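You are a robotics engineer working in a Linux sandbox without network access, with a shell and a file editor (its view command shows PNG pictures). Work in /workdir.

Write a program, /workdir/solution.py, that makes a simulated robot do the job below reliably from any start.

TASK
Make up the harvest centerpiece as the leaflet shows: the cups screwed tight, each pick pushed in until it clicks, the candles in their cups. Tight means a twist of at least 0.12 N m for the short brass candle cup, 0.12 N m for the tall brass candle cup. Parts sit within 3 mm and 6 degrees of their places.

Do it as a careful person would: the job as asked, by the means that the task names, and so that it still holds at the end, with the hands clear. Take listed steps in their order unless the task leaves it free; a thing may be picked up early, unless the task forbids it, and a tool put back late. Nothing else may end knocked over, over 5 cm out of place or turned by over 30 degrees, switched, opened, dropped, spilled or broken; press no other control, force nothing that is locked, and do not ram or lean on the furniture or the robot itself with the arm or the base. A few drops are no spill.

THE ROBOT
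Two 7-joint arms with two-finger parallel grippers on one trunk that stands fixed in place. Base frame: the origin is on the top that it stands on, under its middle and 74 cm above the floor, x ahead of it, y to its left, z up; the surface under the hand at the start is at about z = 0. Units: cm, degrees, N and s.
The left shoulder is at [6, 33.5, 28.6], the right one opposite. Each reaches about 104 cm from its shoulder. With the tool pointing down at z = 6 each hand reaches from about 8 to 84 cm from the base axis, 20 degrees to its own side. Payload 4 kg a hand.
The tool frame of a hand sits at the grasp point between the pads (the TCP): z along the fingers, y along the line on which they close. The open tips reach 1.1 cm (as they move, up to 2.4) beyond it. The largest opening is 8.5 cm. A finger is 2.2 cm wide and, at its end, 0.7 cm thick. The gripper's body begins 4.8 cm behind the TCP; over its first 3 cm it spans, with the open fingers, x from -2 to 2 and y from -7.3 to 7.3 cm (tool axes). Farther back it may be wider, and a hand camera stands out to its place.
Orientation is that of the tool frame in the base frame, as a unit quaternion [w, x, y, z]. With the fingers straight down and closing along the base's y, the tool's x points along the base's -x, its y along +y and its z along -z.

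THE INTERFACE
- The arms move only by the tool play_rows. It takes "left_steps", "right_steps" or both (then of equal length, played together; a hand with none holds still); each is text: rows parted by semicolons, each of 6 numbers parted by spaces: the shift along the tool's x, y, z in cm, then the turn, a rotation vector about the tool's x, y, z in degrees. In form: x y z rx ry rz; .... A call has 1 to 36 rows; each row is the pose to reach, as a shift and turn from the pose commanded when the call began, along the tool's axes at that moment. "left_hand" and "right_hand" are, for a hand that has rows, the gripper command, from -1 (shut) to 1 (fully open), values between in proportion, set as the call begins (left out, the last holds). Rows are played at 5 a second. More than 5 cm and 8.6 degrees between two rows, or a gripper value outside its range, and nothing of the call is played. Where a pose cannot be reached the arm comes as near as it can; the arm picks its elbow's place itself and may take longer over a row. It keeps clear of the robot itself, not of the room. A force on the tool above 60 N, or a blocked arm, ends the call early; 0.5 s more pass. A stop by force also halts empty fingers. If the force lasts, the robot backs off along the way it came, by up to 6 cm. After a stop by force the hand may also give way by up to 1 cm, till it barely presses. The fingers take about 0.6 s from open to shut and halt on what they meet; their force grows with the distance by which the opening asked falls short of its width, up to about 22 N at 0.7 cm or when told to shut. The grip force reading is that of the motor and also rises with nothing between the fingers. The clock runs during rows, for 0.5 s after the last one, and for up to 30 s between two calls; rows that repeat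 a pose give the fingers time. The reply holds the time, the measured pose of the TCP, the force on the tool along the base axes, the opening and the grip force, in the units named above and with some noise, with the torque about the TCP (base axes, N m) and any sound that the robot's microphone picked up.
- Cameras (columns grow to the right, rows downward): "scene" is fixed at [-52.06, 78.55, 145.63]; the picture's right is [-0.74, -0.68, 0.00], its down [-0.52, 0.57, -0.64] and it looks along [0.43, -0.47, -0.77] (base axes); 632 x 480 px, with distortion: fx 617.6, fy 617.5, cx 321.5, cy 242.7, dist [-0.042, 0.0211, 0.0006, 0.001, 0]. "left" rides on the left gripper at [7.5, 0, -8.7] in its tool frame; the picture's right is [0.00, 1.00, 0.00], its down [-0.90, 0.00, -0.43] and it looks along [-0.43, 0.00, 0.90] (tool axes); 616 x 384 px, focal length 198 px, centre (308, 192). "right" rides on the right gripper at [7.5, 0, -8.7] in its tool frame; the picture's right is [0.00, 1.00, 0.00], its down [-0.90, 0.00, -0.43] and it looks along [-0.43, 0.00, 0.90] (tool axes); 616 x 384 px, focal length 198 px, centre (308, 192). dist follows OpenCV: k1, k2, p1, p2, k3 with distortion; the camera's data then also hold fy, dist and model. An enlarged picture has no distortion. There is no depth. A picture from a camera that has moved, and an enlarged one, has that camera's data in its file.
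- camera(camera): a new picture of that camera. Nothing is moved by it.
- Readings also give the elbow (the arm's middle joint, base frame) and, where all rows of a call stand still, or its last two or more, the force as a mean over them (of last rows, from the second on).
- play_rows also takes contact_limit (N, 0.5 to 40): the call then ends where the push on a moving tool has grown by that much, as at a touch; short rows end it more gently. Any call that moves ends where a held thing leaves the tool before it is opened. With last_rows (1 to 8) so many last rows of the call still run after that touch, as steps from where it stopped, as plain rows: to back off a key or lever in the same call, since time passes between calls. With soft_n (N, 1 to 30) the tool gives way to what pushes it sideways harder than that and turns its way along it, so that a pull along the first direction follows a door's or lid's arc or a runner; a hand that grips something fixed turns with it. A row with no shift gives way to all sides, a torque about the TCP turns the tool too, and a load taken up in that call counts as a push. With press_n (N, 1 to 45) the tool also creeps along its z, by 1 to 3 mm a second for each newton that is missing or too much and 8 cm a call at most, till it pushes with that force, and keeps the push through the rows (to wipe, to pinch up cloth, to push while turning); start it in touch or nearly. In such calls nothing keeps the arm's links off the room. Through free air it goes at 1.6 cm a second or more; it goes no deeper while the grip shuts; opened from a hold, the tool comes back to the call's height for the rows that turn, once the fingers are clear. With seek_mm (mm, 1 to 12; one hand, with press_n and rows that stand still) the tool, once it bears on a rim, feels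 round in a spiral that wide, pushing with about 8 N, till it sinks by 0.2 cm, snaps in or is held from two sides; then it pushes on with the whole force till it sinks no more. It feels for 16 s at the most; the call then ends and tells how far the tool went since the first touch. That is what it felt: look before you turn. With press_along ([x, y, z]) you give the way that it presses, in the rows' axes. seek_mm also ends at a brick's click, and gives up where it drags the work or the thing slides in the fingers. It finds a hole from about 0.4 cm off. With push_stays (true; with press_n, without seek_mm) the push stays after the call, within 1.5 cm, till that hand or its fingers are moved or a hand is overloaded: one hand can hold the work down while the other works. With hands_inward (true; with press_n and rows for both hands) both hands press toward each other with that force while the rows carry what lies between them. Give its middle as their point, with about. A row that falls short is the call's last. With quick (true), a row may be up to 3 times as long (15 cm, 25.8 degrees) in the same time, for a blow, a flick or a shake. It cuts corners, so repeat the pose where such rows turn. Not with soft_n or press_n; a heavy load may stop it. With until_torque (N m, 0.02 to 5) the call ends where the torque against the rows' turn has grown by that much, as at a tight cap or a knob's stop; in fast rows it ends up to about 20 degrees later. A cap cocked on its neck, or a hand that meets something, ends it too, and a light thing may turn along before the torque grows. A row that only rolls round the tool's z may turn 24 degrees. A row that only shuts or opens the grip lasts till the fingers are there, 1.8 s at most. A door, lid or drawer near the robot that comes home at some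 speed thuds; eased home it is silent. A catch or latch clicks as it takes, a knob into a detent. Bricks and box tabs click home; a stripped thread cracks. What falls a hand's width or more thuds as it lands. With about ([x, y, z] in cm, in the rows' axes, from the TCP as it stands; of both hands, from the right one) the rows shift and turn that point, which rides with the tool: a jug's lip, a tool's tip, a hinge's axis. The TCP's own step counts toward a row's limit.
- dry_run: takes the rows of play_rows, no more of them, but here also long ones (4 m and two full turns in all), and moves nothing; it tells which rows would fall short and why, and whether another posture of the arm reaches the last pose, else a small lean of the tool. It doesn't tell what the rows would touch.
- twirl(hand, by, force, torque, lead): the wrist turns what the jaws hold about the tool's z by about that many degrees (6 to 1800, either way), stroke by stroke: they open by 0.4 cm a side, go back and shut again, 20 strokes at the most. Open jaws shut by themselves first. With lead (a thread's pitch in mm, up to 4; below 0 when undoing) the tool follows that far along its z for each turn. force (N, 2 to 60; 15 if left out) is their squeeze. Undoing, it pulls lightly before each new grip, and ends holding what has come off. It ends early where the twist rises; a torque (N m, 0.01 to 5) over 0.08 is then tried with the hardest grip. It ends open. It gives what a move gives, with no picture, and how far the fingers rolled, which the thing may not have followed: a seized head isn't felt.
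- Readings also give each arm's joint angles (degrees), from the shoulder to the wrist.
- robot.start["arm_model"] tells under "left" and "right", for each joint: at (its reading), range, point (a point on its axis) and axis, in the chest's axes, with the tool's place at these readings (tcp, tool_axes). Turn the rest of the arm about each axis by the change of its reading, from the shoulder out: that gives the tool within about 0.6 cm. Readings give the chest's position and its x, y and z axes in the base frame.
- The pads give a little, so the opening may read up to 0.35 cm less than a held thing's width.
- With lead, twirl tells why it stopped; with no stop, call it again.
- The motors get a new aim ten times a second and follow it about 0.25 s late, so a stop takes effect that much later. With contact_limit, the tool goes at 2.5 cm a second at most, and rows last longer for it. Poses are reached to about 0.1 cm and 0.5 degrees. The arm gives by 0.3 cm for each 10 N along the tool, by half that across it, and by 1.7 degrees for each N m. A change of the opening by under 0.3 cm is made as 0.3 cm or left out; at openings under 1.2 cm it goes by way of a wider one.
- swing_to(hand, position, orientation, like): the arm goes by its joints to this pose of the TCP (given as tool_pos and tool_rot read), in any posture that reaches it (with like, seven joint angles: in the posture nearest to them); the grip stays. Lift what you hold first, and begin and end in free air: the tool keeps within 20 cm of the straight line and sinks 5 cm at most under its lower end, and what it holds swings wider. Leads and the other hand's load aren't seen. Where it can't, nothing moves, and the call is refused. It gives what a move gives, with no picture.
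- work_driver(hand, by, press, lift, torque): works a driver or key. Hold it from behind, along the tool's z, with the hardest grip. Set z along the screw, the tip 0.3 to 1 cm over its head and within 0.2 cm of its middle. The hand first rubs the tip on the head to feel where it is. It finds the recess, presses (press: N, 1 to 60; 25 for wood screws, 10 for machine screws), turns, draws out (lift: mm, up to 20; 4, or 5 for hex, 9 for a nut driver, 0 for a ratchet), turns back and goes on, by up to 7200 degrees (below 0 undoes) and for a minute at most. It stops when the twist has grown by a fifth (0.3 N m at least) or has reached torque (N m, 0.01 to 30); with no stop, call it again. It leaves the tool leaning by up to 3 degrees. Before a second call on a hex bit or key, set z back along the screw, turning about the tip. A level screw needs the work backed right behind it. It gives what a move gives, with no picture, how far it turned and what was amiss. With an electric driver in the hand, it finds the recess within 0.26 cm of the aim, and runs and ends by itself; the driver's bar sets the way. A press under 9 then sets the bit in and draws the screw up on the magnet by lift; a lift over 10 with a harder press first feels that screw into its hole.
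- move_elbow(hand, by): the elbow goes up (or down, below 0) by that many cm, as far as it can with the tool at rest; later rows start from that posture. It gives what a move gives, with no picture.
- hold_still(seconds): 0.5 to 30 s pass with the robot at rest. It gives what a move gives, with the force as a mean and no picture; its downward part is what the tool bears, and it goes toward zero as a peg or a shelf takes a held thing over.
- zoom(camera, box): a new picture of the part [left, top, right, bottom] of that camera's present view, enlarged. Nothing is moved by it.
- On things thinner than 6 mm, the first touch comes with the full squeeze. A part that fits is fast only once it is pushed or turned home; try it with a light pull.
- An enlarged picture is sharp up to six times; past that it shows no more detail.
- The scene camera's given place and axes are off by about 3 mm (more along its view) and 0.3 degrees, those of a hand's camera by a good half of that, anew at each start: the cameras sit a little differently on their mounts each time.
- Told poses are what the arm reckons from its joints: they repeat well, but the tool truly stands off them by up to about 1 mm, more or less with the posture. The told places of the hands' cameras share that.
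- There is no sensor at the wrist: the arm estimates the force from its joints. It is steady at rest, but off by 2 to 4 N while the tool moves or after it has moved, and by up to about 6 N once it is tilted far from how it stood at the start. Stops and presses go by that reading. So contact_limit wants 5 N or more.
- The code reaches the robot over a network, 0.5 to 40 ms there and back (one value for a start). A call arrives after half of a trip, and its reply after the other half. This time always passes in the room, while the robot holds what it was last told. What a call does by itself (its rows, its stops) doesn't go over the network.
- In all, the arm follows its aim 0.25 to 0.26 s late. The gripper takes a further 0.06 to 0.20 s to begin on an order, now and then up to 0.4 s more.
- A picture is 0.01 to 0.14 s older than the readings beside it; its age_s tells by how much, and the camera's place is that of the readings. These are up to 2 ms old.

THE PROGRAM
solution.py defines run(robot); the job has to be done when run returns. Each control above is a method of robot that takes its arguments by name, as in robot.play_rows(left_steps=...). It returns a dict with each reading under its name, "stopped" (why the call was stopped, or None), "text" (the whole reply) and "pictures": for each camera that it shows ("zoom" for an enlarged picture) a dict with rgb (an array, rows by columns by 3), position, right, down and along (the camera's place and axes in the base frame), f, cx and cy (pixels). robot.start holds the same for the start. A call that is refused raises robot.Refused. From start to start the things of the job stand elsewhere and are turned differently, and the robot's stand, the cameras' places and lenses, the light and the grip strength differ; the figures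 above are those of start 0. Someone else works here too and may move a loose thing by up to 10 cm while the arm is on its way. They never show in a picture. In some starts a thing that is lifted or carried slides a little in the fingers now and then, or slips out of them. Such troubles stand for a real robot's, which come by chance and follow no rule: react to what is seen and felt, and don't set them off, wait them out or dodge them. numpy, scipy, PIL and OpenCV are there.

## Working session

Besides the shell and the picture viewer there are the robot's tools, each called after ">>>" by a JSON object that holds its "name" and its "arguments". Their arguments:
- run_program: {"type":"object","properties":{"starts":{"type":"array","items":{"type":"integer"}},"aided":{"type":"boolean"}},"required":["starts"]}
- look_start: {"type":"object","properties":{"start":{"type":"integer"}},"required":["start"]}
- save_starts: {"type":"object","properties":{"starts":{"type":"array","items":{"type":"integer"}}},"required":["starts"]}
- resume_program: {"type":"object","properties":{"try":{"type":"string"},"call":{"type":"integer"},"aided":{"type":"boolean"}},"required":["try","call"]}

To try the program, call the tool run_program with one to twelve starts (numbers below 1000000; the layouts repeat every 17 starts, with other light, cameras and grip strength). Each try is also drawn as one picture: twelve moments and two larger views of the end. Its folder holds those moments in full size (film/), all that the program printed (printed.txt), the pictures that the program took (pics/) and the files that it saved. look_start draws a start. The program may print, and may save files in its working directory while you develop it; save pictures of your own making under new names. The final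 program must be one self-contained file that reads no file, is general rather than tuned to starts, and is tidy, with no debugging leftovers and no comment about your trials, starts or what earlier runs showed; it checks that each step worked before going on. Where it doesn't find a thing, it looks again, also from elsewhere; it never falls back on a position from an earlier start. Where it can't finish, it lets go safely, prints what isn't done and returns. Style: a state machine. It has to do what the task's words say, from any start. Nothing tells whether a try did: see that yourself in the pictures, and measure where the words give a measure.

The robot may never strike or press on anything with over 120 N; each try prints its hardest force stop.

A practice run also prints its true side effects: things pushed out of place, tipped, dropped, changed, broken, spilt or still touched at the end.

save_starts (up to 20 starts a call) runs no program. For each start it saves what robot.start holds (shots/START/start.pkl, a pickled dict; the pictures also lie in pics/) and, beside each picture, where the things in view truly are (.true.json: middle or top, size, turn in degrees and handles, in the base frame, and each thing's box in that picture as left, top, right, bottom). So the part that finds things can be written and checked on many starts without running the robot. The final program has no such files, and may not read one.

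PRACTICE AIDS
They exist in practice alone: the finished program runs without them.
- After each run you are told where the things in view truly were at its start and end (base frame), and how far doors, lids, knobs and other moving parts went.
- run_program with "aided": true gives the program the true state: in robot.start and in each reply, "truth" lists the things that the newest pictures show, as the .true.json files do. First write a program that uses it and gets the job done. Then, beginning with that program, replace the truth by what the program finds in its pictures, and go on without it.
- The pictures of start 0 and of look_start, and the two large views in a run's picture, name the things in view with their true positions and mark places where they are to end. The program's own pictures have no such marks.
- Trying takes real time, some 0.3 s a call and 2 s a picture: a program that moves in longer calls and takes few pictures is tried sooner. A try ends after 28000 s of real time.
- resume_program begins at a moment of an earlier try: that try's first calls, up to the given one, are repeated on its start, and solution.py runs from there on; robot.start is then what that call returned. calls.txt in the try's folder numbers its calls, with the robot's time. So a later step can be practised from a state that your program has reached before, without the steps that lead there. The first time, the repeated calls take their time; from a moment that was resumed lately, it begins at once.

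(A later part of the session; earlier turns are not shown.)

```bash
cd /workdir; cat src/40_things.py src/50_view.py
```

```text
# ---------------------------------------------------------------- the things of the job

@dataclass(frozen=True)
class Kind:
    """A kind of part.  All are round about an axis that runs from the foot to the top."""
    name: str
    family: str
    colour: str
    outline: tuple      # (height above the foot, radius)
    grip: float         # height above the foot at which the fingers take it
    width: float        # opening that the fingers read there

    @property
    def height(self):
        return self.outline[-1][0]

    @property
    def radius(self):
        return max(r for _, r in self.outline)

    @property
    def profile(self):
        """Heights and radii along the outline, from the axis back to the axis, in short steps."""
        corners = np.array([(0, 0), *self.outline, (self.height, 0)], float)
        steps = [np.linspace(a, b, int(np.linalg.norm(b - a) / 0.3) + 1, endpoint=False)
                 for a, b in zip(corners, corners[1:])]
        return np.vstack(steps + [corners[-1]]).T

    @property
    def body(self):
        """The heights between which it has its colour."""
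        return self.zones[-1][0], self.height - (0.9 if self.outline is PUMPKIN else 0)

    @property
    def rings(self):
        """Circles that show as edges although they are not on the outline."""
        return {"cup": ((self.height, 1.5), (self.height - 0.2, 1.1)), "eyelet": ((self.height, 0.35),)}.get(self.family, ())

    @property
    def zones(self):
        """From which height to which the outline has which colour, and how far it strays from the true one."""
        if self.family == "pick":
            return (0, 2.8, "green", 0), (3.6, 99, self.colour, 0.12)
        return ((0, 99, self.colour, 0),)

    def radius_at(self, height):
        return np.interp(height, *np.transpose(self.outline))


STEM = ((0, 0.05), (0.36, 0.28), (2.4, 0.28))
PUMPKIN = STEM + ((3.1, 0.6), (3.7, 1.55), (4.15, 2.0), (5.1, 2.2), (5.9, 2.12), (6.67, 1.42), (6.8, 0.35), (7.7, 0.2))
PEONY = STEM + ((3.1, 0.6), (4.0, 1.2), (4.4, 1.8), (5.4, 2.22), (6.25, 1.92), (6.8, 1.2), (7.2, 0.6))
TAPER = ((0, 0.92), (0.2, 1.0), (2.5, 1.05), (13.6, 0.88), (14.8, 0.32))
SHORT_CUP = Kind("short cup", "cup", "gold",
                 ((0, 1.5), (0.25, 1.5), (0.65, 0.82), (1.4, 0.72), (1.8, 1.37), (3.9, 1.41), (4.2, 1.5)), 3.5, 2.88)
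TALL_CUP = Kind("tall cup", "cup", "gold",
                ((0, 1.5), (0.25, 1.5), (0.65, 0.82), (2.1, 0.66), (2.8, 1.1), (3.5, 0.7), (4.2, 1.37), (6.3, 1.41),
                 (6.6, 1.5)), 5.9, 2.88)
LEAF = Kind("leaf pick", "pick", "green",
            STEM + ((2.45, 0.7), (3.3, 0.85), (4.4, 1.2), (6.2, 1.55), (8, 1.25), (9.6, 0.3)), 5.9, 3.45)
YELLOW_PUMPKIN = Kind("yellow pumpkin", "pick", "gold", PUMPKIN, 5.8, 4.11)
ORANGE_PUMPKIN = Kind("orange pumpkin", "pick", "orange", PUMPKIN, 5.8, 4.11)
PURPLE_PEONY = Kind("purple peony", "pick", "purple", PEONY, 5.9, 4.2)
PINK_PEONY = Kind("pink peony", "pick", "red", PEONY, 5.9, 4.2)
RED_CANDLE = Kind("red candle", "candle", "red", TAPER, 11.0, 1.8)
CREAM_CANDLE = Kind("cream candle", "candle", "cream", TAPER, 11.0, 1.8)
EYELET = Kind("eyelet", "eyelet", "gold", ((0, 0.78), (0.03, 0.78)), 0, 0)


@dataclass(frozen=True)
class Seat:
    """A place on the board: u runs along it to the right, v across it to the back."""
    stage: int          # number of the leaflet's picture
    kind: Kind
    u: float
    v: float
    mouth: float        # height of the stud's top, the eyelet or the cup's rim
    floor: float        # height of the part's foot when it is home


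BOARD_TOP = 3.0
PITCH, THREAD_ANGLE = 1.25, 1080        # mm a turn, and degrees from the first touch till a cup is down
PLAY = {"cup": 0.38, "pick": 0.7, "candle": 0.0}
SEATS = (Seat(2, SHORT_CUP, -12, 2.2, 3.8, 3.0), Seat(2, SHORT_CUP, 12, 2.2, 3.8, 3.0),
         Seat(3, TALL_CUP, 0, 2.2, 3.8, 3.0),
         Seat(4, LEAF, -6, 2.7, 3.1, 0.6), Seat(4, LEAF, 6, 2.7, 3.1, 0.6),
         Seat(5, YELLOW_PUMPKIN, 4.7, -2.8, 3.1, 0.6), Seat(5, ORANGE_PUMPKIN, -14, -2.8, 3.1, 0.6),
         Seat(6, PINK_PEONY, -4.7, -2.8, 3.1, 0.6), Seat(6, PURPLE_PEONY, 14, -2.8, 3.1, 0.6),
         Seat(7, CREAM_CANDLE, -12, 2.2, 7.2, 5.0), Seat(7, RED_CANDLE, 0, 2.2, 9.6, 7.4),
         Seat(7, CREAM_CANDLE, 12, 2.2, 7.2, 5.0))


@dataclass(eq=False)
class Part:
    kind: Kind
    foot: np.ndarray
    axis: np.ndarray = field(default_factory=UP.copy)

    def at(self, height):
        return self.foot + np.multiply.outer(height, self.axis)

    @property
    def middle(self):
        return self.at(np.mean(self.kind.body))

    @property
    def upright(self):
        return self.axis[2] > 0.9

    def balls(self):
        heights = np.arange(0.6, self.kind.height, 0.9)
        radii = np.minimum(self.kind.radius_at(heights), np.minimum(heights, self.kind.height - heights) + 0.6)
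        return np.column_stack([self.at(heights), radii])

    def space(self):
        r = self.kind.radius
        return Space(rods=[(self.at(r), self.at(self.kind.height - (0.5 if self.kind.family == "cup" else 1) * r), r)])

    def screen(self):
        """What it hides, drawn closer than its space."""
        return Space(rods=[(ball[:3], ball[:3], ball[3] + 0.15) for ball in self.balls()])


@dataclass
class Hold:
    """Where a part lies in the tool frame."""
    kind: Kind
    foot: np.ndarray
    axis: np.ndarray

    @classmethod
    def of(cls, part, place, axes):
        return cls(part.kind, axes.T @ (part.foot - place), axes.T @ part.axis)

    def part(self, place, axes):
        return Part(self.kind, place + axes @ self.foot, axes @ self.axis)

    def centred(self):
        """The hold once the fingers have closed: midway between them and along their pads."""
        grip = self.foot + self.kind.grip * self.axis
        axis = unit(self.axis * [1, 0, 1])
        return Hold(self.kind, grip * [1, 0, 1] - self.kind.grip * axis, axis)

    def standing(self, foot, axes):
        """Tool poses near the given axes, which differ only in heading, that stand the part upright on `foot`."""
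        first = np.reshape(axes, (-1, 3, 3))[0]
        axes = axes @ first.T @ upright_frame(first @ self.axis).T @ first
        return foot - axes @ self.foot, axes


@dataclass
class Berth:
    """Where a part's foot is to stand."""
    foot: np.ndarray
    mouth: float            # height of the rim that the foot passes on its way there
    play: float = 0.0       # how much higher it stops till it is turned or pushed home
    threaded: bool = False

    def holds(self, part):
        return part.upright and np.linalg.norm((part.foot - self.foot)[:2]) < 0.8


@dataclass(eq=False)
class Block:
    """A box that stands on the table: the board or a holder."""
    size: tuple
    pose: np.ndarray    # x, y and turn

    @property
    def axes(self):
        return spin(UP, self.pose[2])

    def point(self, local):
        return np.asarray(local, float) @ self.axes.T + [*self.pose[:2], 0]

    def space(self):
        half = np.array(self.size) / 2
        return Space(boxes=[(self.point([0, 0, half[2]]), self.axes, half)])

    def screen(self):
        return self.space()


class Leaflet(Block):
    """The leaflet's stand: a tent whose front leans back."""

    def space(self):
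        half = np.array(self.size) / 2
        slope = np.hypot(15.3, self.size[2]) / 2
        front = self.axes @ spin([1, 0, 0], 60)
        return Space(boxes=[(self.point([0, -2, half[2]]), front, np.array([half[0], slope, 0.7])),
                            (self.point([0, 7.5, half[2]]), self.axes, np.array([half[0], 2.2, half[2]]))])


BOARD_SIZE, LEAFLET_SIZE = (35, 11.6, BOARD_TOP), (45, 19.3, 26.5)
# For each family, its holder's size and where the feet stand in it.
HOLDERS = {"pick": ((12.4, 19.6, 2.8), [(u, v, 0.4) for u in (-3.4, 3.4) for v in (-6.8, 0, 6.8)]),
           "candle": ((17, 5.6, 2.6), [(u, 0, 0) for u in (-5.6, 0, 5.6)])}
FRONT_LIMIT, RIGHT_LIMIT = 65.0, -44.0


class Scene:
    """What is known of the table."""

    def __init__(self):
        self.board, self.holders, self.leaflet = None, {}, None
        self.loose, self.seated, self.vacated, self.refuted = [], [], [], []

    def berth(self, seat):
        family = seat.kind.family
        return Berth(self.board.point([seat.u, seat.v, seat.floor]), seat.mouth, PLAY[family], family == "cup")

    def placed(self, seat):
        return Part(seat.kind, self.berth(seat).foot)

    def slots(self, family):
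        holder = self.holders.get(family)
        return [Berth(foot, holder.size[2]) for foot in holder.point(HOLDERS[family][1])] if holder else []

    def free_slots(self, family):
        """The slots out of which a part was taken, at the places measured for those parts."""
        free = []
        for slot in self.slots(family):
            feet = [foot for foot in self.vacated if np.linalg.norm(foot - slot.foot) < 1.5]
            if feet and all(np.linalg.norm(part.foot - slot.foot) > 2 for part in self.loose):
                free.append(Berth(feet[-1], slot.mouth))
        return free

    def take(self, part):
        self.loose.remove(part)
        if part.upright:
            self.vacated.append(part.foot)

    def doubts(self, part):
        """How often such a part was sought in vain at this place."""
        return sum(other.kind is part.kind and np.linalg.norm(other.middle - part.middle) < 2.5
                   for other in self.refuted)

    def has_room_for(self, part):
        return self.screens().distance(part.at(np.linspace(*part.kind.body, 7)[2:])).min() > 0.2

    def things(self, without=None):
        """Everything on the table, but for one loose part or the part in one seat."""
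        things = [self.board, self.leaflet, *self.holders.values(), *self.loose]
        things += [self.placed(seat) for seat in self.seated if seat is not without]
        return [thing for thing in things if thing is not None and thing is not without]

    def screens(self, without=None):
        return sum((thing.screen() for thing in self.things(without)), Space())

    def space(self, without=None):
        """The things, inside bounds that keep the arms off the partitions round the table."""
        right = min([RIGHT_LIMIT] + [part.foot[1] - 15 for part in self.loose if part.upright])
        space = POST + Space(bounds=[(UP, 0), ((-1, 0, 0), -FRONT_LIMIT), ((0, 1, 0), right)])
        if self.board is None:
            unseen = Block((50, 200, LEAFLET_SIZE[2]), np.array([FRONT_LIMIT - 20, 0, 0]))
            return space + unseen.space() + Space(bounds=[(UP, CREAM_CANDLE.height)])
        return sum((thing.space() for thing in self.things(without)), space)


# ---------------------------------------------------------------- pictures

# Each colour is a line of (log red/green, log green/blue), counted from the table's grey, and a spread round it.
COLOURS = {"grey": ([(-0.03, -0.06), (0.015, 0.03)], 0.03), "cream": ([(0.06, 0.13), (0.13, 0.28)], 0.025),
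           "wood": ([(0.15, 0.19), (0.27, 0.43)], 0.03), "brown": ([(0.24, 0.17), (0.34, 0.42)], 0.035),
           "gold": ([(0.19, 0.55), (0.26, 1.2), (0.42, 2.1), (0.66, 1.6)], 0.075),
           "orange": ([(0.64, 0.55), (0.8, 1.15)], 0.08), "red": ([(0.32, 0.03), (0.98, 0.12)], 0.065),
           "purple": ([(0.35, -0.35), (0.75, -0.65)], 0.1), "green": ([(-0.1, 0.3), (-0.17, 1.0)], 0.075)}
CHROMA_STEPS = np.arange(-1.28, 2.56, 0.01)


def colour_tables():
    """For each colour, how surely each chroma belongs to it."""
    grid = np.stack(np.meshgrid(CHROMA_STEPS, CHROMA_STEPS, indexing="ij"), axis=-1)
    likeness = {}
    for name, (line, spread) in COLOURS.items():
        line = np.array(line)
        gap = np.min([rod_distance(grid, a, b) for a, b in zip(line, line[1:])], axis=0)
        likeness[name] = (1 + (gap / spread) ** 2 / 6) ** -4
    total = sum(likeness.values()) + 1e-3
    return {name: np.float32(like / total) for name, like in likeness.items()}


COLOUR_TABLES = colour_tables()


def blur(image, sigma):
    return cv2.GaussianBlur(np.asarray(image, np.float32), (0, 0), sigma)


def lookup(image, pixels):
    """The image's values at any array of pixel places."""
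    flat = pixels.reshape(-1, 2).astype(np.float32)
    padded = np.zeros((-(-len(flat) // 256) * 256, 2), np.float32)
    padded[:len(flat)] = flat
    values = cv2.remap(image, padded.reshape(-1, 256, 2), None, cv2.INTER_LINEAR, borderMode=cv2.BORDER_REPLICATE)
    return values.reshape(len(padded), -1)[:len(flat)].reshape(pixels.shape[:-1] + image.shape[2:])


class Eye:
    """A hand camera, with what has been learnt of its mounting and its colour cast."""
    PLACE = np.array([7.5, 0, -8.7])
    AXES = np.column_stack([[0, 1, 0], unit([-0.903, 0, -0.43]), unit([-0.43, 0, 0.903])])

    def __init__(self, arm):
        self.arm = arm
        self.error = np.zeros(6)    # shift and turn in its own axes
        self.calibrated, self.grey = False, None
        picture = arm.robot.start["pictures"][arm.side]
        self.f, self.size = picture["f"], np.array(picture["rgb"].shape[1::-1])

    def picture(self):
        return View(self.arm.call("camera", camera=self.arm.side)["pictures"][self.arm.side], self)

    def zoom(self, middle, share):
        """An enlarged picture of that share of the view's width and height, round a pixel."""
        half = self.size / 2 * np.clip(share, 0.25, 0.98)
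        middle = np.clip(middle, half, self.size - half)
        box = np.r_[middle - half, middle + half].tolist()
        return View(self.arm.call("zoom", camera=self.arm.side, box=box)["pictures"]["zoom"], self)

    def look_at(self, points, margin):
        """An enlarged picture that holds the points with a margin round them."""
        rays = ((np.atleast_2d(points) - self.arm.place) @ self.arm.axes - self.PLACE) @ self.AXES
        low = self.f * ((rays[:, :2] - margin) / rays[:, 2:]).min(axis=0)
        high = self.f * ((rays[:, :2] + margin) / rays[:, 2:]).max(axis=0)
        return self.zoom((self.size + low + high) / 2, ((high - low) / self.size).max())

    def balance(self, views):
        """Take the commonest colour of the table top as grey."""
        grid = plane(np.arange(0, 45, 1.5), np.arange(-40, 60, 1.5))
        self.grey = np.median(np.concatenate([view.sample(view.chroma, grid)[view.sees(grid)] for view in views]), axis=0)

    def blockers(self):
        """The parts of the robot that can be in the way of its view."""
        arm = self.arm
        tip, half = finger_reach(arm.opening), arm.opening / 2
        boxes = [((0, 0, -10), (3.6, 4.5, 3.4))]
        for s in (-1, 1):
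            boxes += [((0, s * (half + 0.7), tip - 1.9), (1.15, 0.7, 1.95)),
                      ((0, s * (half * 0.4 + 4.9), tip - 6.7), (2, 3.9 - half * 0.35, 3.3))]
        joints = arm.chain.forward(arm.joints)[2][0]
        return POST + body(arm.other.chain, arm.other.joints) + column(arm.chain) + Space(
            rods=[(joints[1], joints[3], 5.5)],
            boxes=[(arm.place + arm.axes @ centre, arm.axes, np.array(size)) for centre, size in boxes])


class View:
    """One picture and the geometry that goes with it."""

    def __init__(self, picture, eye):
        self.eye, self.blockers = eye, eye.blockers()
        self.rgb = np.asarray(picture["rgb"], np.float32)
        self.f, self.centre = picture["f"], np.array([picture["cx"], picture["cy"]]) - 0.5
        self.told_place = np.array(picture["position"], float)
        self.told_axes = np.column_stack([picture["right"], picture["down"], picture["along"]])
        logs = np.log(blur(self.rgb, 0.9) + 4)
        self.chroma = logs[..., :2] - logs[..., 1:]
        self.shade = np.log(self.rgb.mean(axis=2) + 8)
        self.softened_images = {}

    @property
    def place(self):
        return self.told_place + self.told_axes @ self.eye.error[:3]

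    @property
    def axes(self):
        return self.told_axes @ Rotation.from_rotvec(self.eye.error[3:], degrees=True).as_matrix()

    def project(self, points):
        rel = (points - self.place) @ self.axes
        return self.centre + self.f * rel[..., :2] / np.maximum(rel[..., 2:], 0.01)

    def scale(self, point):
        """Pixels to a centimetre at that point."""
        return self.f / np.linalg.norm(point - self.place, axis=-1)

    def sees(self, points, more=Space()):
        """Which points lie in the picture with nothing in front of them."""
        pixels = self.project(points)
        seen = ((pixels > 1) & (pixels < np.array(self.rgb.shape[1::-1]) - 2)).all(axis=-1)
        seen[seen] = ~(self.blockers + more).crossed(self.place, points[seen])
        return seen

    def clear(self):
        """1 for the pixels in which the robot does not show, else 0."""
        height, width = self.shade.shape
        rays = plane(np.arange(2, width, 4), np.arange(2, height, 4), self.f) - [*self.centre, 0]
        seen = self.sees(self.place + 50 * unit(rays) @ self.axes.T)
        return cv2.resize(np.float32(ndimage.binary_erosion(seen, iterations=2)).T, (width, height))

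    def share(self, colour):
        """For each pixel, how surely it has the colour."""
        index = np.clip(np.rint((self.chroma - self.eye.grey - CHROMA_STEPS[0]) * 100), 0, len(CHROMA_STEPS) - 1)
        return COLOUR_TABLES[colour][tuple(np.moveaxis(index.astype(int), -1, 0))]

    def softened(self, colour, sigma):
        """The picture, with the colour's share as a fourth channel, blurred by about sigma pixels."""
        step = round(3 * np.log2(sigma))
        if (colour, step) not in self.softened_images:
            self.softened_images[colour, step] = blur(np.dstack([self.rgb, self.share(colour)]), 2 ** (step / 3))
        return self.softened_images[colour, step]

    def sample(self, image, points):
        return lookup(image, self.project(points))


def blend(views, images, points, seen=None):
    """The mean of what the views show at the points, over those that see each."""
    seen = np.array([view.sees(points) for view in views]) if seen is None else seen
    values = np.array([view.sample(image, points) for view, image in zip(views, images)])
    return (values * seen).sum(axis=0) / np.maximum(seen.sum(axis=0), 1)
```

```bash
cd /workdir; cat src/51_edges.py src/52_fixtures.py src/54_survey.py src/56_sight.py
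```

```text
# ---------------------------------------------------------------- fitting outlines to pictures

def contour(part, camera):
    """The short stretches of a part's outline as seen from a point: starts, ends and outward directions."""
    heights, radii = part.kind.profile
    frame = upright_frame(part.axis)
    eye = (camera - part.foot) @ frame
    ring = spin(UP, np.degrees(np.arctan2(eye[1], eye[0])) + np.linspace(0, 360, 41))[:, :, 0]
    mesh = radii[:, None, None] * ring + heights[:, None, None] * UP
    normals = unit(np.cross(mesh[:-1, 1:] - mesh[1:, :-1], mesh[1:, 1:] - mesh[:-1, :-1]))
    facing = ((eye - mesh[:-1, :-1]) * normals).sum(axis=-1) > 0
    rising, level = facing[:, 1:] != facing[:, :-1], facing[1:] != facing[:-1]
    stretches = np.concatenate([
        [mesh[:-1, 1:-1][rising], mesh[1:, 1:-1][rising], (normals[:, 1:] + normals[:, :-1])[rising]],
        [mesh[1:-1, :-1][level], mesh[1:-1, 1:][level], (normals[1:] + normals[:-1])[level]]], axis=1)
    rays = stretches[:2].mean(axis=0) + np.geomspace(0.2, 8, 20)[:, None, None] * unit(eye - stretches[0])
    solid = np.interp(rays[..., 2], *np.transpose(part.kind.outline), left=0, right=0)
    stretches = stretches[:, (np.linalg.norm(rays[..., :2], axis=-1) > solid - 0.03).all(axis=0)]
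    for height, radius in part.kind.rings if eye[2] > part.kind.height else ():
        circle = radius * ring + height * UP
        outward = ring[1:] if radius > part.kind.radius - 0.1 else -ring[1:]
        stretches = np.concatenate([stretches, [circle[:-1], circle[1:], outward]], axis=1)
    return stretches @ frame.T + np.multiply.outer([1, 1, 0], part.foot)[:, None]


class Edges:
    """Places at which a view ought to show an edge with a colour on its inner side."""

    def __init__(self, view, stretches, colour, hiding, roughness=0.0):
        starts, ends, outward = stretches
        way = view.project(ends) - view.project(starts)
        seen = view.sees((starts + ends) / 2, hiding) & (np.linalg.norm(way, axis=1) > 1e-3)
        self.view, self.colour, self.roughness = view, colour, roughness
        self.points, way, outward = (starts + ends)[seen] / 2, way[seen], outward[seen]
        self.lengths = np.linalg.norm(way, axis=1) / view.scale(self.points)
        across = unit(way[:, ::-1] * [1, -1])
        sense = ((view.project(self.points + 0.01 * outward) - view.project(self.points)) * across).sum(axis=1)
        self.across = across * np.sign(sense)[:, None]

    def evidence(self, points, width):
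        """The contrast, and the step in the colour's share, across each edge if it lay at these points."""
        sigma = max(0.8, max(width, self.roughness) * self.view.scale(self.points.mean(axis=0)))
        image, pixels = self.view.softened(self.colour, sigma), self.view.project(points)
        inner, outer = (lookup(image, pixels + side * sigma * self.across) for side in (-1.3, 1.3))
        step = inner - outer
        return np.sqrt(np.linalg.norm(step[..., :3], axis=-1) / ((inner + outer)[..., 1] + 40)), step[..., 3]


def part_edges(views, part, hiding):
    found = []
    for view in views:
        stretches = contour(part, view.place)
        heights = (stretches[:2].mean(axis=0) - part.foot) @ part.axis
        for low, high, colour, roughness in part.kind.zones:
            zone = (heights > low - 0.01) & (heights < high)
            found.append(Edges(view, stretches[:, zone], colour, hiding, roughness))
    return [edges for edges in found if len(edges.points)]


def settle(edges, pivot, axes, spread, coarse, fine):
    """The shift and the turn about a pivot that lay the edges best on their pictures.

    `spread` tells how far they are likely to be off along and about the axes.  Motions are sampled
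    ever closer round the best one, while the edges are sharpened from `coarse` to `fine`.
    """
    basis = (np.kron(np.eye(2), axes) * spread).T[np.flatnonzero(spread)]
    dice, best, shape = np.random.default_rng(0), np.zeros(len(basis)), 1.3 * np.eye(len(basis))
    for width in [coarse, *np.geomspace(coarse, fine, 2 + len(basis)), fine, fine]:
        tries = best + np.vstack([0 * best, dice.normal(size=(50 * len(basis), len(basis))) @ shape])
        motions = tries @ basis
        turns = Rotation.from_rotvec(-motions[:, 3:], degrees=True).as_matrix()
        scores = -0.3 * np.log1p(tries ** 2).sum(axis=1)
        for e in edges:
            moved = (e.points - pivot) @ turns + pivot + motions[:, None, :3]
            scores += sum(e.evidence(moved, width)) @ e.lengths * (0.5 if e.roughness else 1)
        elite = tries[np.argsort(-scores)[:len(tries) // 8]]
        best = elite[0]
        shape = np.linalg.qr(np.vstack([(elite - best) / np.sqrt(len(elite)), 0.3 * shape]), mode="r")
    return (best @ basis)[:3], Rotation.from_rotvec((best @ basis)[3:], degrees=True).as_matrix()


def match(edges, width=0.1):
    """The mean contrast and the mean colour step along the edges; both fade where little of them is seen."""
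    length = sum(e.lengths.sum() for e in edges)
    return sum((np.array(e.evidence(e.points, width)) @ e.lengths for e in edges), np.zeros(2)) / max(length, 4)


def filling(views, part, shifts=0):
    """How much of its colour the views show in a part's body, for each of the shifts of that part."""
    kind = part.kind
    heights = np.linspace(*kind.body, 8)[1:-1]
    ring = spin(UP, np.arange(0, 360, 90))[:, :, 0] @ upright_frame(part.axis).T
    inside = part.at(heights) + 0.6 * kind.radius_at(heights)[:, None] * ring[:, None]
    return blend(views, [view.share(kind.colour) for view in views], inside + shifts).mean(axis=(-2, -1))


def fit_part(views, part, hiding, spread, coarse, fine=0.03, axes=np.eye(3)):
    """The part, moved to where its outline fits the views best."""
    pivot = part.at(part.kind.grip)
    shift, turn = settle(part_edges(views, part, hiding), pivot, axes, spread, coarse, fine)
    return Part(part.kind, pivot + shift + turn @ (part.foot - pivot), turn @ part.axis)


# ---------------------------------------------------------------- finding the leaflet, the board and the holders

TABLE_XS, TABLE_YS = np.arange(-7, 63, 0.5), np.arange(-62, 85, 0.5)
EYELETS = np.array([(seat.u, seat.v, BOARD_TOP) for seat in SEATS if seat.kind.family == "pick"])


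def find_leaflet(views):
    """The leaning plane on which the views agree about a print, slid along till its dark photograph fits."""
    prints = [np.clip(blur(view.shade, 1.5) - blur(view.shade, 5), -0.12, 0.12) * view.clear() for view in views]
    darks = [np.clip(np.median(view.shade) - view.shade, 0, 0.8) for view in views]

    def face(pose, across, up):
        return Leaflet(LEAFLET_SIZE, pose).point(plane(across, up) @ spin([1, 0, 0], 60).T - [0, LEAFLET_SIZE[1] / 2, 0])

    def agreement(pose):
        points = face(pose, np.arange(-21, 22.0), np.arange(0.5, 30))
        values = np.array([view.sample(image, points) for view, image in zip(views, prints)])
        return (values.sum(axis=0) ** 2 - (values ** 2).sum(axis=0)).sum()

    def photograph(pose):
        inside, beside = (blend(views, darks, face(pose, across, np.arange(3, 8.0))).mean()
                          for across in (np.arange(2, 19.5), [-1.5, -0.5, 0.5, 20.5, 21.5, 22.5]))
        return inside - beside

    pose = max((np.array([x, y, turn]) for x in np.arange(40, 62.0) for y in (-5, 10, 25)
                for turn in np.arange(-120, -59, 2.5)), key=agreement)
    for reach in (35, 4):
        along = np.append(spin(UP, pose[2])[:2, 0], 0)
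        pose = max(pose + np.outer(np.arange(-reach, reach, 0.7), along), key=photograph)
        pose = max((pose + [x, 0, turn] for x in np.arange(-2.5, 2.6, 0.5) for turn in range(-4, 5)), key=agreement)
    return Leaflet(LEAFLET_SIZE, pose)


def find_block(inside, around, size):
    """The rectangle of that size with most of one table map inside it and of another round it, and its score."""
    best = (None, -np.inf)
    reach = np.ceil(np.hypot(*size[:2]) / 2) + 2
    offsets = plane(*[np.arange(-reach, reach + 0.1, 0.5)] * 2)
    for turn in np.arange(-180, 0, min(50 / max(size[:2]), 15)):
        beyond = (np.abs(offsets @ spin(UP, turn))[..., :2] - np.array(size[:2]) / 2).max(axis=-1)
        core, ring = np.clip(0.5 - beyond * 2, 0, 1), 1.0 * ((beyond > 0.4) & (beyond < 2))
        score = sum(cv2.filter2D(np.float32(image), -1, mask / mask.sum(), borderType=cv2.BORDER_CONSTANT)
                    for image, mask in ((inside, core), (around, ring))) - 1
        i, j = np.unravel_index(np.argmax(score), score.shape)
        if score[i, j] > best[1]:
            best = Block(size, np.array([TABLE_XS[i], TABLE_YS[j], turn])), score[i, j]
    return best


def hole_likeness(view, pixels_per_cm):
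    """High where a small dark spot lies in a brighter ring."""
    return blur(view.shade, 0.55 * pixels_per_cm) - blur(view.shade, 0.17 * pixels_per_cm)


def turn_board(views, board):
    """Settle the rough board on its eyelets, which also tell its front from its back."""
    xs = np.arange(-21, 21, 0.15)
    grid = board.point(plane(xs, xs[70:-70], EYELETS[0, 2]))
    likeness = blend(views, [hole_likeness(view, view.scale(board.point([0, 0, 3]))) for view in views], grid)
    likeness = np.float32(np.minimum(likeness, 0.3))
    shifts = plane(np.arange(-2.5, 2.5, 0.12), np.arange(-1.5, 1.5, 0.12)).reshape(-1, 1, 3)
    best = (-np.inf, None)
    for turn in np.add.outer([0, 180], np.arange(-4, 4.1, 0.5)).ravel():
        local = (shifts + EYELETS @ spin(UP, turn).T)[..., :2]
        scores = lookup(likeness, (local - [xs[0], xs[70]])[..., ::-1] / 0.15).mean(axis=1)
        k = np.argmax(scores)
        if scores[k] > best[0]:
            best = scores[k], np.array([*board.point(shifts[k, 0])[:2], board.pose[2] + turn])
    return Block(BOARD_SIZE, best[1])


def eyelet_pixels(view, board):
    """The eyelets that the view shows, with the pixel at the middle of each hole."""
    found = []
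    offsets = plane(*[np.arange(-1.2, 1.21, 0.04)] * 2)
    for local in EYELETS[view.sees(board.point(EYELETS))]:
        points = board.point(local + offsets)
        patch = view.sample(view.shade, points)
        likeness = (blur(patch, 12) - blur(patch, 4)) * (np.linalg.norm(offsets, axis=-1) < 0.75)
        peak = np.unravel_index(np.argmax(likeness), patch.shape)
        middle = offsets[peak]
        for _ in range(3):
            radius = np.linalg.norm(offsets - middle, axis=-1)
            dark, ring = patch[radius < 0.15].mean(), np.percentile(patch[(radius > 0.45) & (radius < 0.6)], 20)
            weight = np.clip((ring - patch) / max(ring - dark, 0.05) * 2.5 - 0.75, 0, 1) * (radius < 0.52)
            middle = np.tensordot(weight, offsets, 2) / max(weight.sum(), 1e-6)
        if ring - dark > 0.3:
            found.append((local, view.project(board.point(local + middle))))
    return found


def calibrate_eye(eye, views, board):
    """Fit the camera's mounting and the board's pose to the eyelets seen with the hand rolled different ways."""
    sightings = [(view, local, pixel) for view in views for local, pixel in eyelet_pixels(view, board)]
    if len(sightings) < 10:
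        raise Trouble("the board's eyelets are not seen")

    def misses(values):
        board.pose, eye.error = values[:3], values[3:]
        pixels = np.array([view.project(board.point(local)) - pixel for view, local, pixel in sightings])
        return np.r_[pixels.ravel() / 0.3, eye.error / 0.2]

    fit = least_squares(misses, np.r_[board.pose, np.zeros(6)], loss="soft_l1", f_scale=1.5, diff_step=1e-5)
    if np.median(np.abs(misses(fit.x)[:-6])) > 2:
        eye.error = np.zeros(6)
        raise Trouble("the eyelets do not fit the board")
    eye.calibrated = True


# ---------------------------------------------------------------- finding everything on the table

class Survey:
    """Reads the scene from views that were taken high over the table from several places."""

    def __init__(self, views, scene):
        self.views, self.scene = views, scene
        self.close = [view for view in views if view.f > 1.5 * view.eye.f]
        if scene.leaflet is None:
            scene.leaflet = find_leaflet([view for view in views if view not in self.close])
        self.seen = np.array([view.sees(plane(TABLE_XS, TABLE_YS, 2.8), scene.leaflet.screen()) for view in views])
        self.count = self.seen.sum(axis=0)

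    def map(self, colour, height):
        """How much of the colour the views show at that height over each point of the table."""
        shares = [view.share(colour) for view in self.views]
        return blend(self.views, shares, plane(TABLE_XS, TABLE_YS, height), self.seen)

    def find_blocks(self):
        scene = self.scene
        grey, wood = self.map("grey", 2.8), self.map("wood", 2.8)
        coloured, grey = (1 - grey) * (self.count > 0), np.where(self.count > 0, grey, 0.5)
        board, score = find_block(coloured - 0.7 * wood, grey, BOARD_SIZE)
        if score < 0.4:
            raise Trouble("the board is not seen")
        if scene.board is not None:
            board.pose[2] += 180 * np.round((scene.board.pose[2] - board.pose[2]) / 180)
        if scene.board is None or (np.abs(board.pose - scene.board.pose) > [1.2, 1.2, 3]).any():
            scene.board = board
        free = board.space().distance(plane(TABLE_XS, TABLE_YS)) > 0
        for family, (size, _) in HOLDERS.items():
            holder, score = find_block((wood + coloured) / 2 * free, grey, size)
            if score > 0.35:
                scene.holders[family] = holder
                free &= holder.space().distance(plane(TABLE_XS, TABLE_YS)) > 0

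    def shows(self, part):
        """How much of its colour the views show near a part, and the part shifted to where that is most."""
        shifts = plane(*[np.arange(-1.6, 1.7, 0.4)] * 2).reshape(-1, 3)
        scores = filling(self.views, part, shifts[:, None, None])
        weights = np.exp(30 * (scores - scores.max()))
        return scores.max(), Part(part.kind, part.foot + weights @ shifts / weights.sum())

    def blobs(self, kind, level, size):
        """The likeliest places for something of the kind's colour and of that size that rests at that level."""
        space, points = self.scene.space(), plane(TABLE_XS, TABLE_YS, level + size[2])
        share = self.map(kind.colour, level + size[2]) * self.count / (self.count + 1)
        share *= (space.distance(points) > 0) & (space.distance(points - size[2] * UP) < 2.5)
        for _ in range(5):
            block, score = find_block(share, 1 - share, size)
            if score < 0.25:
                return
            share *= block.space().distance(points * [1, 1, 0]) > 1
            yield block

    def standing(self, kind):
        """Guesses at where parts of a kind stand, each with how well it fits."""
        scene = self.scene
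        berths = scene.slots(kind.family)
        if self.views[0].eye.calibrated:
            berths += [scene.berth(seat) for seat in SEATS if seat.kind is kind and seat not in scene.seated]
        for berth in berths:
            yield self.shows(Part(kind, berth.foot + berth.play * UP))
        if kind.family == "cup":
            for blob in self.blobs(kind, 0, (3, 3, 2.5)):
                yield self.fitted(Part(kind, blob.point([0, 0, 0])), (0.7, 0.7, 0, 0, 0, 0))

    def lying(self, kind):
        """Guesses at where parts of a kind lie, on the table or on a block."""
        low, high = kind.body
        for level in (0, BOARD_TOP):
            for blob in self.blobs(kind, level, (high - low, 2 * kind.radius, kind.radius)):
                middle = blob.point([0, 0, level + kind.radius])
                turns = np.arange(0, 360, 180 if kind.family == "candle" else 45)
                axes = unit(spin(UP, blob.pose[2] + turns) @ [1, 0, 0.2 if kind.family == "pick" else 0])
                parts = [Part(kind, middle - axis * (low + high) / 2, axis) for axis in axes]
                part = max((self.fitted(part, (0.7, 0.7, 0.3, 8, 8, 12)) for part in parts), key=lambda f: f[0])[1]
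                yield self.fitted(part, (0.4, 0.4, 0.3, 4, 4, 5))

    def fitted(self, part, spread):
        hiding = self.scene.screens()
        part = fit_part(self.views, part, hiding, spread, 0.5, 0.15)
        return match(part_edges(self.views, part, hiding), 0.15).sum(), part

    def find_parts(self, in_hand):
        """Check the candles, then find the parts that are neither seated nor in a hand, the surest first."""
        scene = self.scene
        scene.seated = [seat for seat in scene.seated
                        if seat.kind.family != "candle" or self.shows(scene.placed(seat))[0] > 0.3]
        scene.loose = []
        missing = Counter(seat.kind for seat in SEATS if seat not in scene.seated) - Counter(in_hand)
        for guesses in (self.standing, self.lying):
            rated = [(score - 0.1 * scene.doubts(part), part) for kind in +missing for score, part in guesses(kind)]
            for score, part in sorted(rated, key=lambda guess: -guess[0]):
                if score > 0.63 and missing[part.kind] > 0 and scene.has_room_for(part):
                    scene.loose.append(part)
                    missing[part.kind] -= 1


# ---------------------------------------------------------------- looking, for each step of the job

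class Sight:
    """Takes pictures with the hand cameras and keeps the scene up to date with them."""

    def __init__(self, arms, scene):
        self.scene = scene
        self.eyes = {arm: Eye(arm) for arm in arms}

    def overview(self, arm):
        eye = self.eyes[arm]
        views = [eye.picture(), eye.zoom(eye.size * [0.5, 0.4], 0.5)]
        load = [(arm.place + arm.axes @ ball[:3], ball[3] + 0.4) for ball in arm.load]
        for view in views:
            view.blockers += Space(rods=[(centre, centre, radius) for centre, radius in load])
        return views

    def read_table(self, views, in_hand):
        for eye in self.eyes.values():
            if eye.grey is None:
                eye.balance([view for view in views if view.eye is eye])
        survey = Survey(views, self.scene)
        survey.find_blocks()
        survey.find_parts(in_hand)

    def calibrated(self, arm):
        return self.eyes[arm].calibrated

    def board_view(self, arm):
        return self.eyes[arm].look_at(self.scene.board.point(EYELETS), 3)

    def calibrate(self, arm, views):
        self.scene.board = turn_board(views, self.scene.board)
        calibrate_eye(self.eyes[arm], views, self.scene.board)

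    def view_of(self, arm, part, margin):
        return self.eyes[arm].look_at(part.at([0.5, part.kind.height - 0.5]), margin)

    def locate(self, arm, part):
        """Measure from close by where a loose part is."""
        views, hiding = [self.view_of(arm, part, 3.5)], self.scene.screens(part)
        spread = (0.6, 0.6, 0, 0, 0, 0) if part.upright else (0.5, 0.5, 0.2, 3, 3, 6)
        found = fit_part(views, part, hiding, spread, 0.25)
        if match(part_edges(views, found, hiding))[1] < 0.2:
            self.scene.refuted.append(part)
            raise Trouble(f"the {part.kind.name} is no longer where it was")
        part.foot, part.axis = found.foot, found.axis

    def held(self, arm, hold, doubtful):
        """Measure how far a part has slid along its axis, and in case of doubt also across it."""
        part = hold.part(arm.place, arm.axes)
        views, hiding = [self.view_of(arm, part, 2)], self.scene.screens()
        across = unit(np.cross(arm.axes[:, 1], part.axis))
        axes = np.column_stack([across, np.cross(part.axis, across), part.axis])
        found = fit_part(views, part, hiding, (0.2 * doubtful, 0, 0.35, 0, 2 * doubtful, 0), 0.15, axes=axes)
        if filling(views, found) < 0.3:
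            raise Trouble(f"the {hold.kind.name} is not seen in the fingers")
        return Hold.of(found, arm.place, arm.axes)

    def measure_board(self, arm, seat, hold):
        """Settle the board on its empty eyelets and its cups round a seat."""
        scene, board = self.scene, self.scene.board
        mouth = board.point([seat.u, seat.v, seat.mouth])
        views = [self.eyes[arm].look_at(mouth, 7)]
        in_hand = hold.part(arm.place, arm.axes).screen()

        def marks():
            edges = []
            for other in SEATS:
                if other.kind.family == "cup" and other in scene.seated:
                    edges += part_edges(views, scene.placed(other), scene.screens(other) + in_hand)
                elif other.kind.family == "pick" and other not in scene.seated:
                    eyelet = Part(EYELET, board.point([other.u, other.v, BOARD_TOP]))
                    edges += part_edges(views, eyelet, scene.screens() + in_hand)
            return edges

        before = board.pose
        shift, turn = settle(marks(), mouth, np.eye(3), (0.3, 0.3, 0, 0, 0, 1), 0.15, 0.03)
        middle = mouth + shift + turn @ (board.point([0, 0, 0]) - mouth)
        board.pose = np.array([*middle[:2], before[2] + Rotation.from_matrix(turn).as_rotvec(degrees=True)[2]])
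        if match(marks(), 0.05)[0] < 0.3:
            board.pose = before
            raise Trouble("the board is no longer where it was")

    def confirm(self, arm, seat):
        """Make sure that a part stands in its seat, upright and all the way down."""
        part = self.scene.placed(seat)
        views, hiding = [self.view_of(arm, part, 3)], self.scene.screens(seat)
        found = fit_part(views, part, hiding, (0.06, 0.06, 0.3, 1, 1, 0), 0.15)
        if match(part_edges(views, found, hiding))[1] < 0.2:
            raise Trouble(f"the {seat.kind.name} is not seen in its seat")
        if not -0.55 < found.foot[2] - seat.floor < 0.35 or angle_between(found.axis, UP) > 6:
            raise Trouble(f"the {seat.kind.name} does not sit right")
```

```bash
cd /workdir; cat src/60_plan.py
```

```text
# ---------------------------------------------------------------- choosing how to take and place a part

PARKED = np.array([0, -15, 0, 60, 0, 100, 0.0])
HEADINGS = np.arange(-180, 180, 10.0)
# Angles between the fingers and a part's axis, each with what it costs.
LEANS = {"cup": {0: 0}, "pick": {20: 0, 15: 0.2, 25: 0.3, 30: 0.8, 35: 1.2, 42: 3, 8: 3},
         "candle": {10: 0, 0: 0.3, 18: 0.3, 25: 1, 32: 3}}
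HANDOVER_LEANS = {0: 0, 12: 0.5, -12: 0.8, 22: 1, -22: 1.5, 32: 3}
LYING_LEANS = {45: 0.3, 53: 0, 61: 0.3, 70: 0.8, 80: 1.5, -53: 1, -61: 1, -70: 1.3, -80: 2}
OPEN_BY, LET_GO_BY, HOVER = 2.0, 1.5, 1.8
CRAMPED, DETOUR = 5.5, 2.0


@dataclass
class Stance:
    """A tool pose at a part or a berth, and the length of the straight way down to it."""
    cost: float = np.inf
    place: np.ndarray = None
    axes: np.ndarray = None
    rise: float = 0.0

    @property
    def top(self):
        return self.place + self.rise * UP


@dataclass
class Plan:
    cost: float = np.inf
    seat: Seat = None
    arm: Arm = None
    part: Part = None
    take: Stance = None
    rest: Berth = None      # where the part is stood first, if it can't go straight to its seat


def cheapest(options):
    return min(options, key=lambda option: option.cost)


def best_stance(arm, places, axes, space, opening, rise, sweep=0):
    """Of the tool poses, the one with the most room for the joints and round the arm, there and above."""
    cost = np.zeros(len(places))
    for height in (0, rise / 2, rise):
        q, room = arm.chain.inverse(places + height * UP, axes)
        gaps = clearances(arm.chain, q, space, opening)
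        cost += np.exp(-np.maximum(gaps, 0)).sum(axis=1) / 3 + 5 * np.exp(-np.maximum(room, 0) / 6)
        cost[(room < 1.5) | (gaps.min(axis=1) < 0.1)] = np.inf
        if np.isinf(cost).all():
            return Stance()
        for roll in (-sweep, -sweep / 2, sweep / 2, sweep) if sweep and height == 0 else ():
            rolled = q + [0, 0, 0, 0, 0, 0, roll]
            cost += np.exp(-clearances(arm.chain, rolled, space, opening).min(axis=1).clip(-2, 9))
            cost += 2 * (np.abs(rolled[:, 6]) > 172)
    cost += np.abs(q[:, 6] - arm.joints[6]) / 300 + np.maximum(np.abs(q[:, 6]) - 110, 0) / 100
    k = np.argmin(cost)
    return Stance(cost[k], places[k], axes[k], rise)


def grasps(part, lean):
    """Tool poses that hold a part at this lean: all round a standing one, from above a lying one."""
    kind = part.kind
    if part.upright:
        axes = upright_frame(part.axis) @ attitude(HEADINGS, lean)
        return np.tile(part.at(kind.grip), (len(axes), 1)), axes
    across = unit(np.cross(UP, part.axis))
    axes = np.column_stack([np.cross(across, part.axis), across, part.axis]) @ attitude(180 * (lean < 0), lean)
    height, sink = kind.grip - 0.6, max(-axes[2, 2], 0.1)
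    tips = finger_reach(kind.width) * sink + 1.1 * abs(axes[2, 0])
    back = max(tips + 0.2 - kind.radius_at(height), 0) / sink
    return (part.at(height) - back * axes[:, 2])[None], axes[None]


def carried_along(stance, before, after):
    """Move a stance at a part along with that part."""
    turn = upright_frame(before.axis) @ upright_frame(after.axis @ upright_frame(before.axis))
    turn = turn @ upright_frame(before.axis).T
    stance.place = after.foot + turn @ (stance.place - before.foot)
    stance.axes = turn @ stance.axes


class Planner:
    """Picks the arm, the heading and the lean, with the other arm taken to be parked."""

    def __init__(self, arms, scene):
        self.arms, self.scene = arms, scene

    def space(self, arm, without):
        return self.scene.space(without) + body(arm.other.chain, PARKED)

    def taking(self, arm, part, lean, dislike):
        places, axes = grasps(part, lean)
        top = (part.balls() @ [0, 0, 1, 1]).max()
        rise = max(top - places[0, 2] + 3.4, 4.5)
        stance = best_stance(arm, places, axes, self.space(arm, part), part.kind.width + OPEN_BY, rise)
        stance.cost += dislike
        return stance

    def placing(self, arm, hold, berth, without=None):
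        """The stance that stands a held part in a berth, coming down from above its mouth."""
        lean = np.degrees(np.arctan2(-hold.axis[0], -hold.axis[2]))
        places, axes = hold.standing(berth.foot, attitude(HEADINGS, lean))
        rise = max(berth.mouth + HOVER - berth.foot[2], berth.foot[2] + hold.kind.height - places[0, 2] + 3)
        space = self.space(arm, without)
        if space.distance(berth.foot + (berth.mouth - berth.foot[2] + 1.5) * UP) < 0.5:
            return Stance()
        return best_stance(arm, places, axes, space, hold.kind.width + LET_GO_BY, rise, 100 * berth.threaded)

    def pushing(self, seat):
        """The arm and the stance for a push on the top of a seated part with shut fingers."""
        options = []
        for lean in (0, 10, 20):
            axes = attitude(HEADINGS, lean)
            places = self.scene.placed(seat).at(seat.kind.height) - finger_reach(0) * axes[:, :, 2]
            for arm in self.arms:
                stance = best_stance(arm, places, axes, self.space(arm, seat), 0, 4)
                options.append(Plan(stance.cost + lean / 5, seat, arm, take=stance))
        return cheapest(options)

    def direct(self, part, seat):
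        best = Plan(seat=seat)
        if part.upright or part.kind.family != "cup":
            for arm in self.arms:
                for lean, dislike in (LEANS[part.kind.family] if part.upright else LYING_LEANS).items():
                    take = self.taking(arm, part, lean, dislike)
                    if take.cost < best.cost:
                        put = self.placing(arm, Hold.of(part, take.place, take.axes), self.scene.berth(seat), part)
                        best = cheapest([best, Plan(take.cost + put.cost, seat, arm, part, take)])
        return best

    def table_spots(self, near, without=None):
        """Places on the table between the arms with room round them, the best first."""
        grid = plane(np.arange(8, 40, 2.0), np.arange(-22, 23, 2.0)).reshape(-1, 3)
        space = self.scene.space(without)
        room = Space(space.rods, space.boxes).distance(grid + 2 * UP)
        reach = np.min([np.linalg.norm((grid - arm.chain.shoulder)[:, :2], axis=1) for arm in self.arms], axis=0)
        worth = np.minimum(room, 9) + np.minimum(reach, 29) / 2 - np.linalg.norm(grid - near, axis=1) / 12
        spots = []
        for k in np.argsort(-worth):
            if room[k] > 4 and len(spots) < 8 and all(np.linalg.norm(grid[k] - spot) > 4.5 for spot in spots):
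                spots.append(grid[k])
        return [Berth(spot, 1.0) for spot in spots]

    def rests(self, kind, near, without=None):
        """Where a part can stand for a while: a cup on the table, any other in its holder."""
        return self.table_spots(near, without) if kind.family == "cup" else self.scene.free_slots(kind.family)

    def resting(self, arm, hold, berths):
        """The berth in which the held part is stood most easily, and the stance for it."""
        options = [(berth, self.placing(arm, hold, berth)) for berth in berths]
        return min(options, key=lambda option: option[1].cost, default=(None, Stance()))

    def roundabout(self, part, seat):
        """Stand the part somewhere else, from where an arm can take it straight to its seat."""
        best = Plan(seat=seat)
        takes = [(arm, self.taking(arm, part, lean, dislike)) for arm in self.arms
                 for lean, dislike in (HANDOVER_LEANS if part.upright else LYING_LEANS).items()]
        takes = sorted((t for t in takes if np.isfinite(t[1].cost)), key=lambda t: t[1].cost)[:6]
        pose = part.foot, part.axis
        for berth in self.rests(part.kind, part.foot, part) if takes else ():
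            part.foot, part.axis = berth.foot, UP
            onward = self.direct(part, seat).cost + DETOUR
            part.foot, part.axis = pose
            for arm, take in takes:
                if onward + take.cost < best.cost:
                    put = self.placing(arm, Hold.of(part, take.place, take.axes), berth, part)
                    best = cheapest([best, Plan(onward + take.cost + put.cost, seat, arm, part, take, berth)])
        return best

    def easiest(self, pairs):
        """The cheapest plan that brings one of the parts to the seat that it is paired with."""
        best = cheapest([Plan()] + [self.direct(part, seat) for part, seat in pairs])
        if best.cost > CRAMPED:
            best = cheapest([best] + [self.roundabout(part, seat) for part, seat in pairs
                                      if (part.kind.family == "cup" or not part.upright or np.isinf(best.cost))
                                      and not self.scene.berth(seat).holds(part)])
        return best

    def choose(self, seats):
        """A plan to fill one of the seats; a part that is half in or has fallen goes first."""
        pairs = [(part, seat) for seat in seats for part in self.scene.loose if part.kind is seat.kind]
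        for group in ([(part, seat) for part, seat in pairs if self.scene.berth(seat).holds(part)],
                      [(part, seat) for part, seat in pairs if not part.upright],
                      [(part, seat) for part, seat in pairs if part.upright]):
            plan = self.easiest(group)
            if np.isfinite(plan.cost):
                return plan
        return Plan(seat=seats[0])
```

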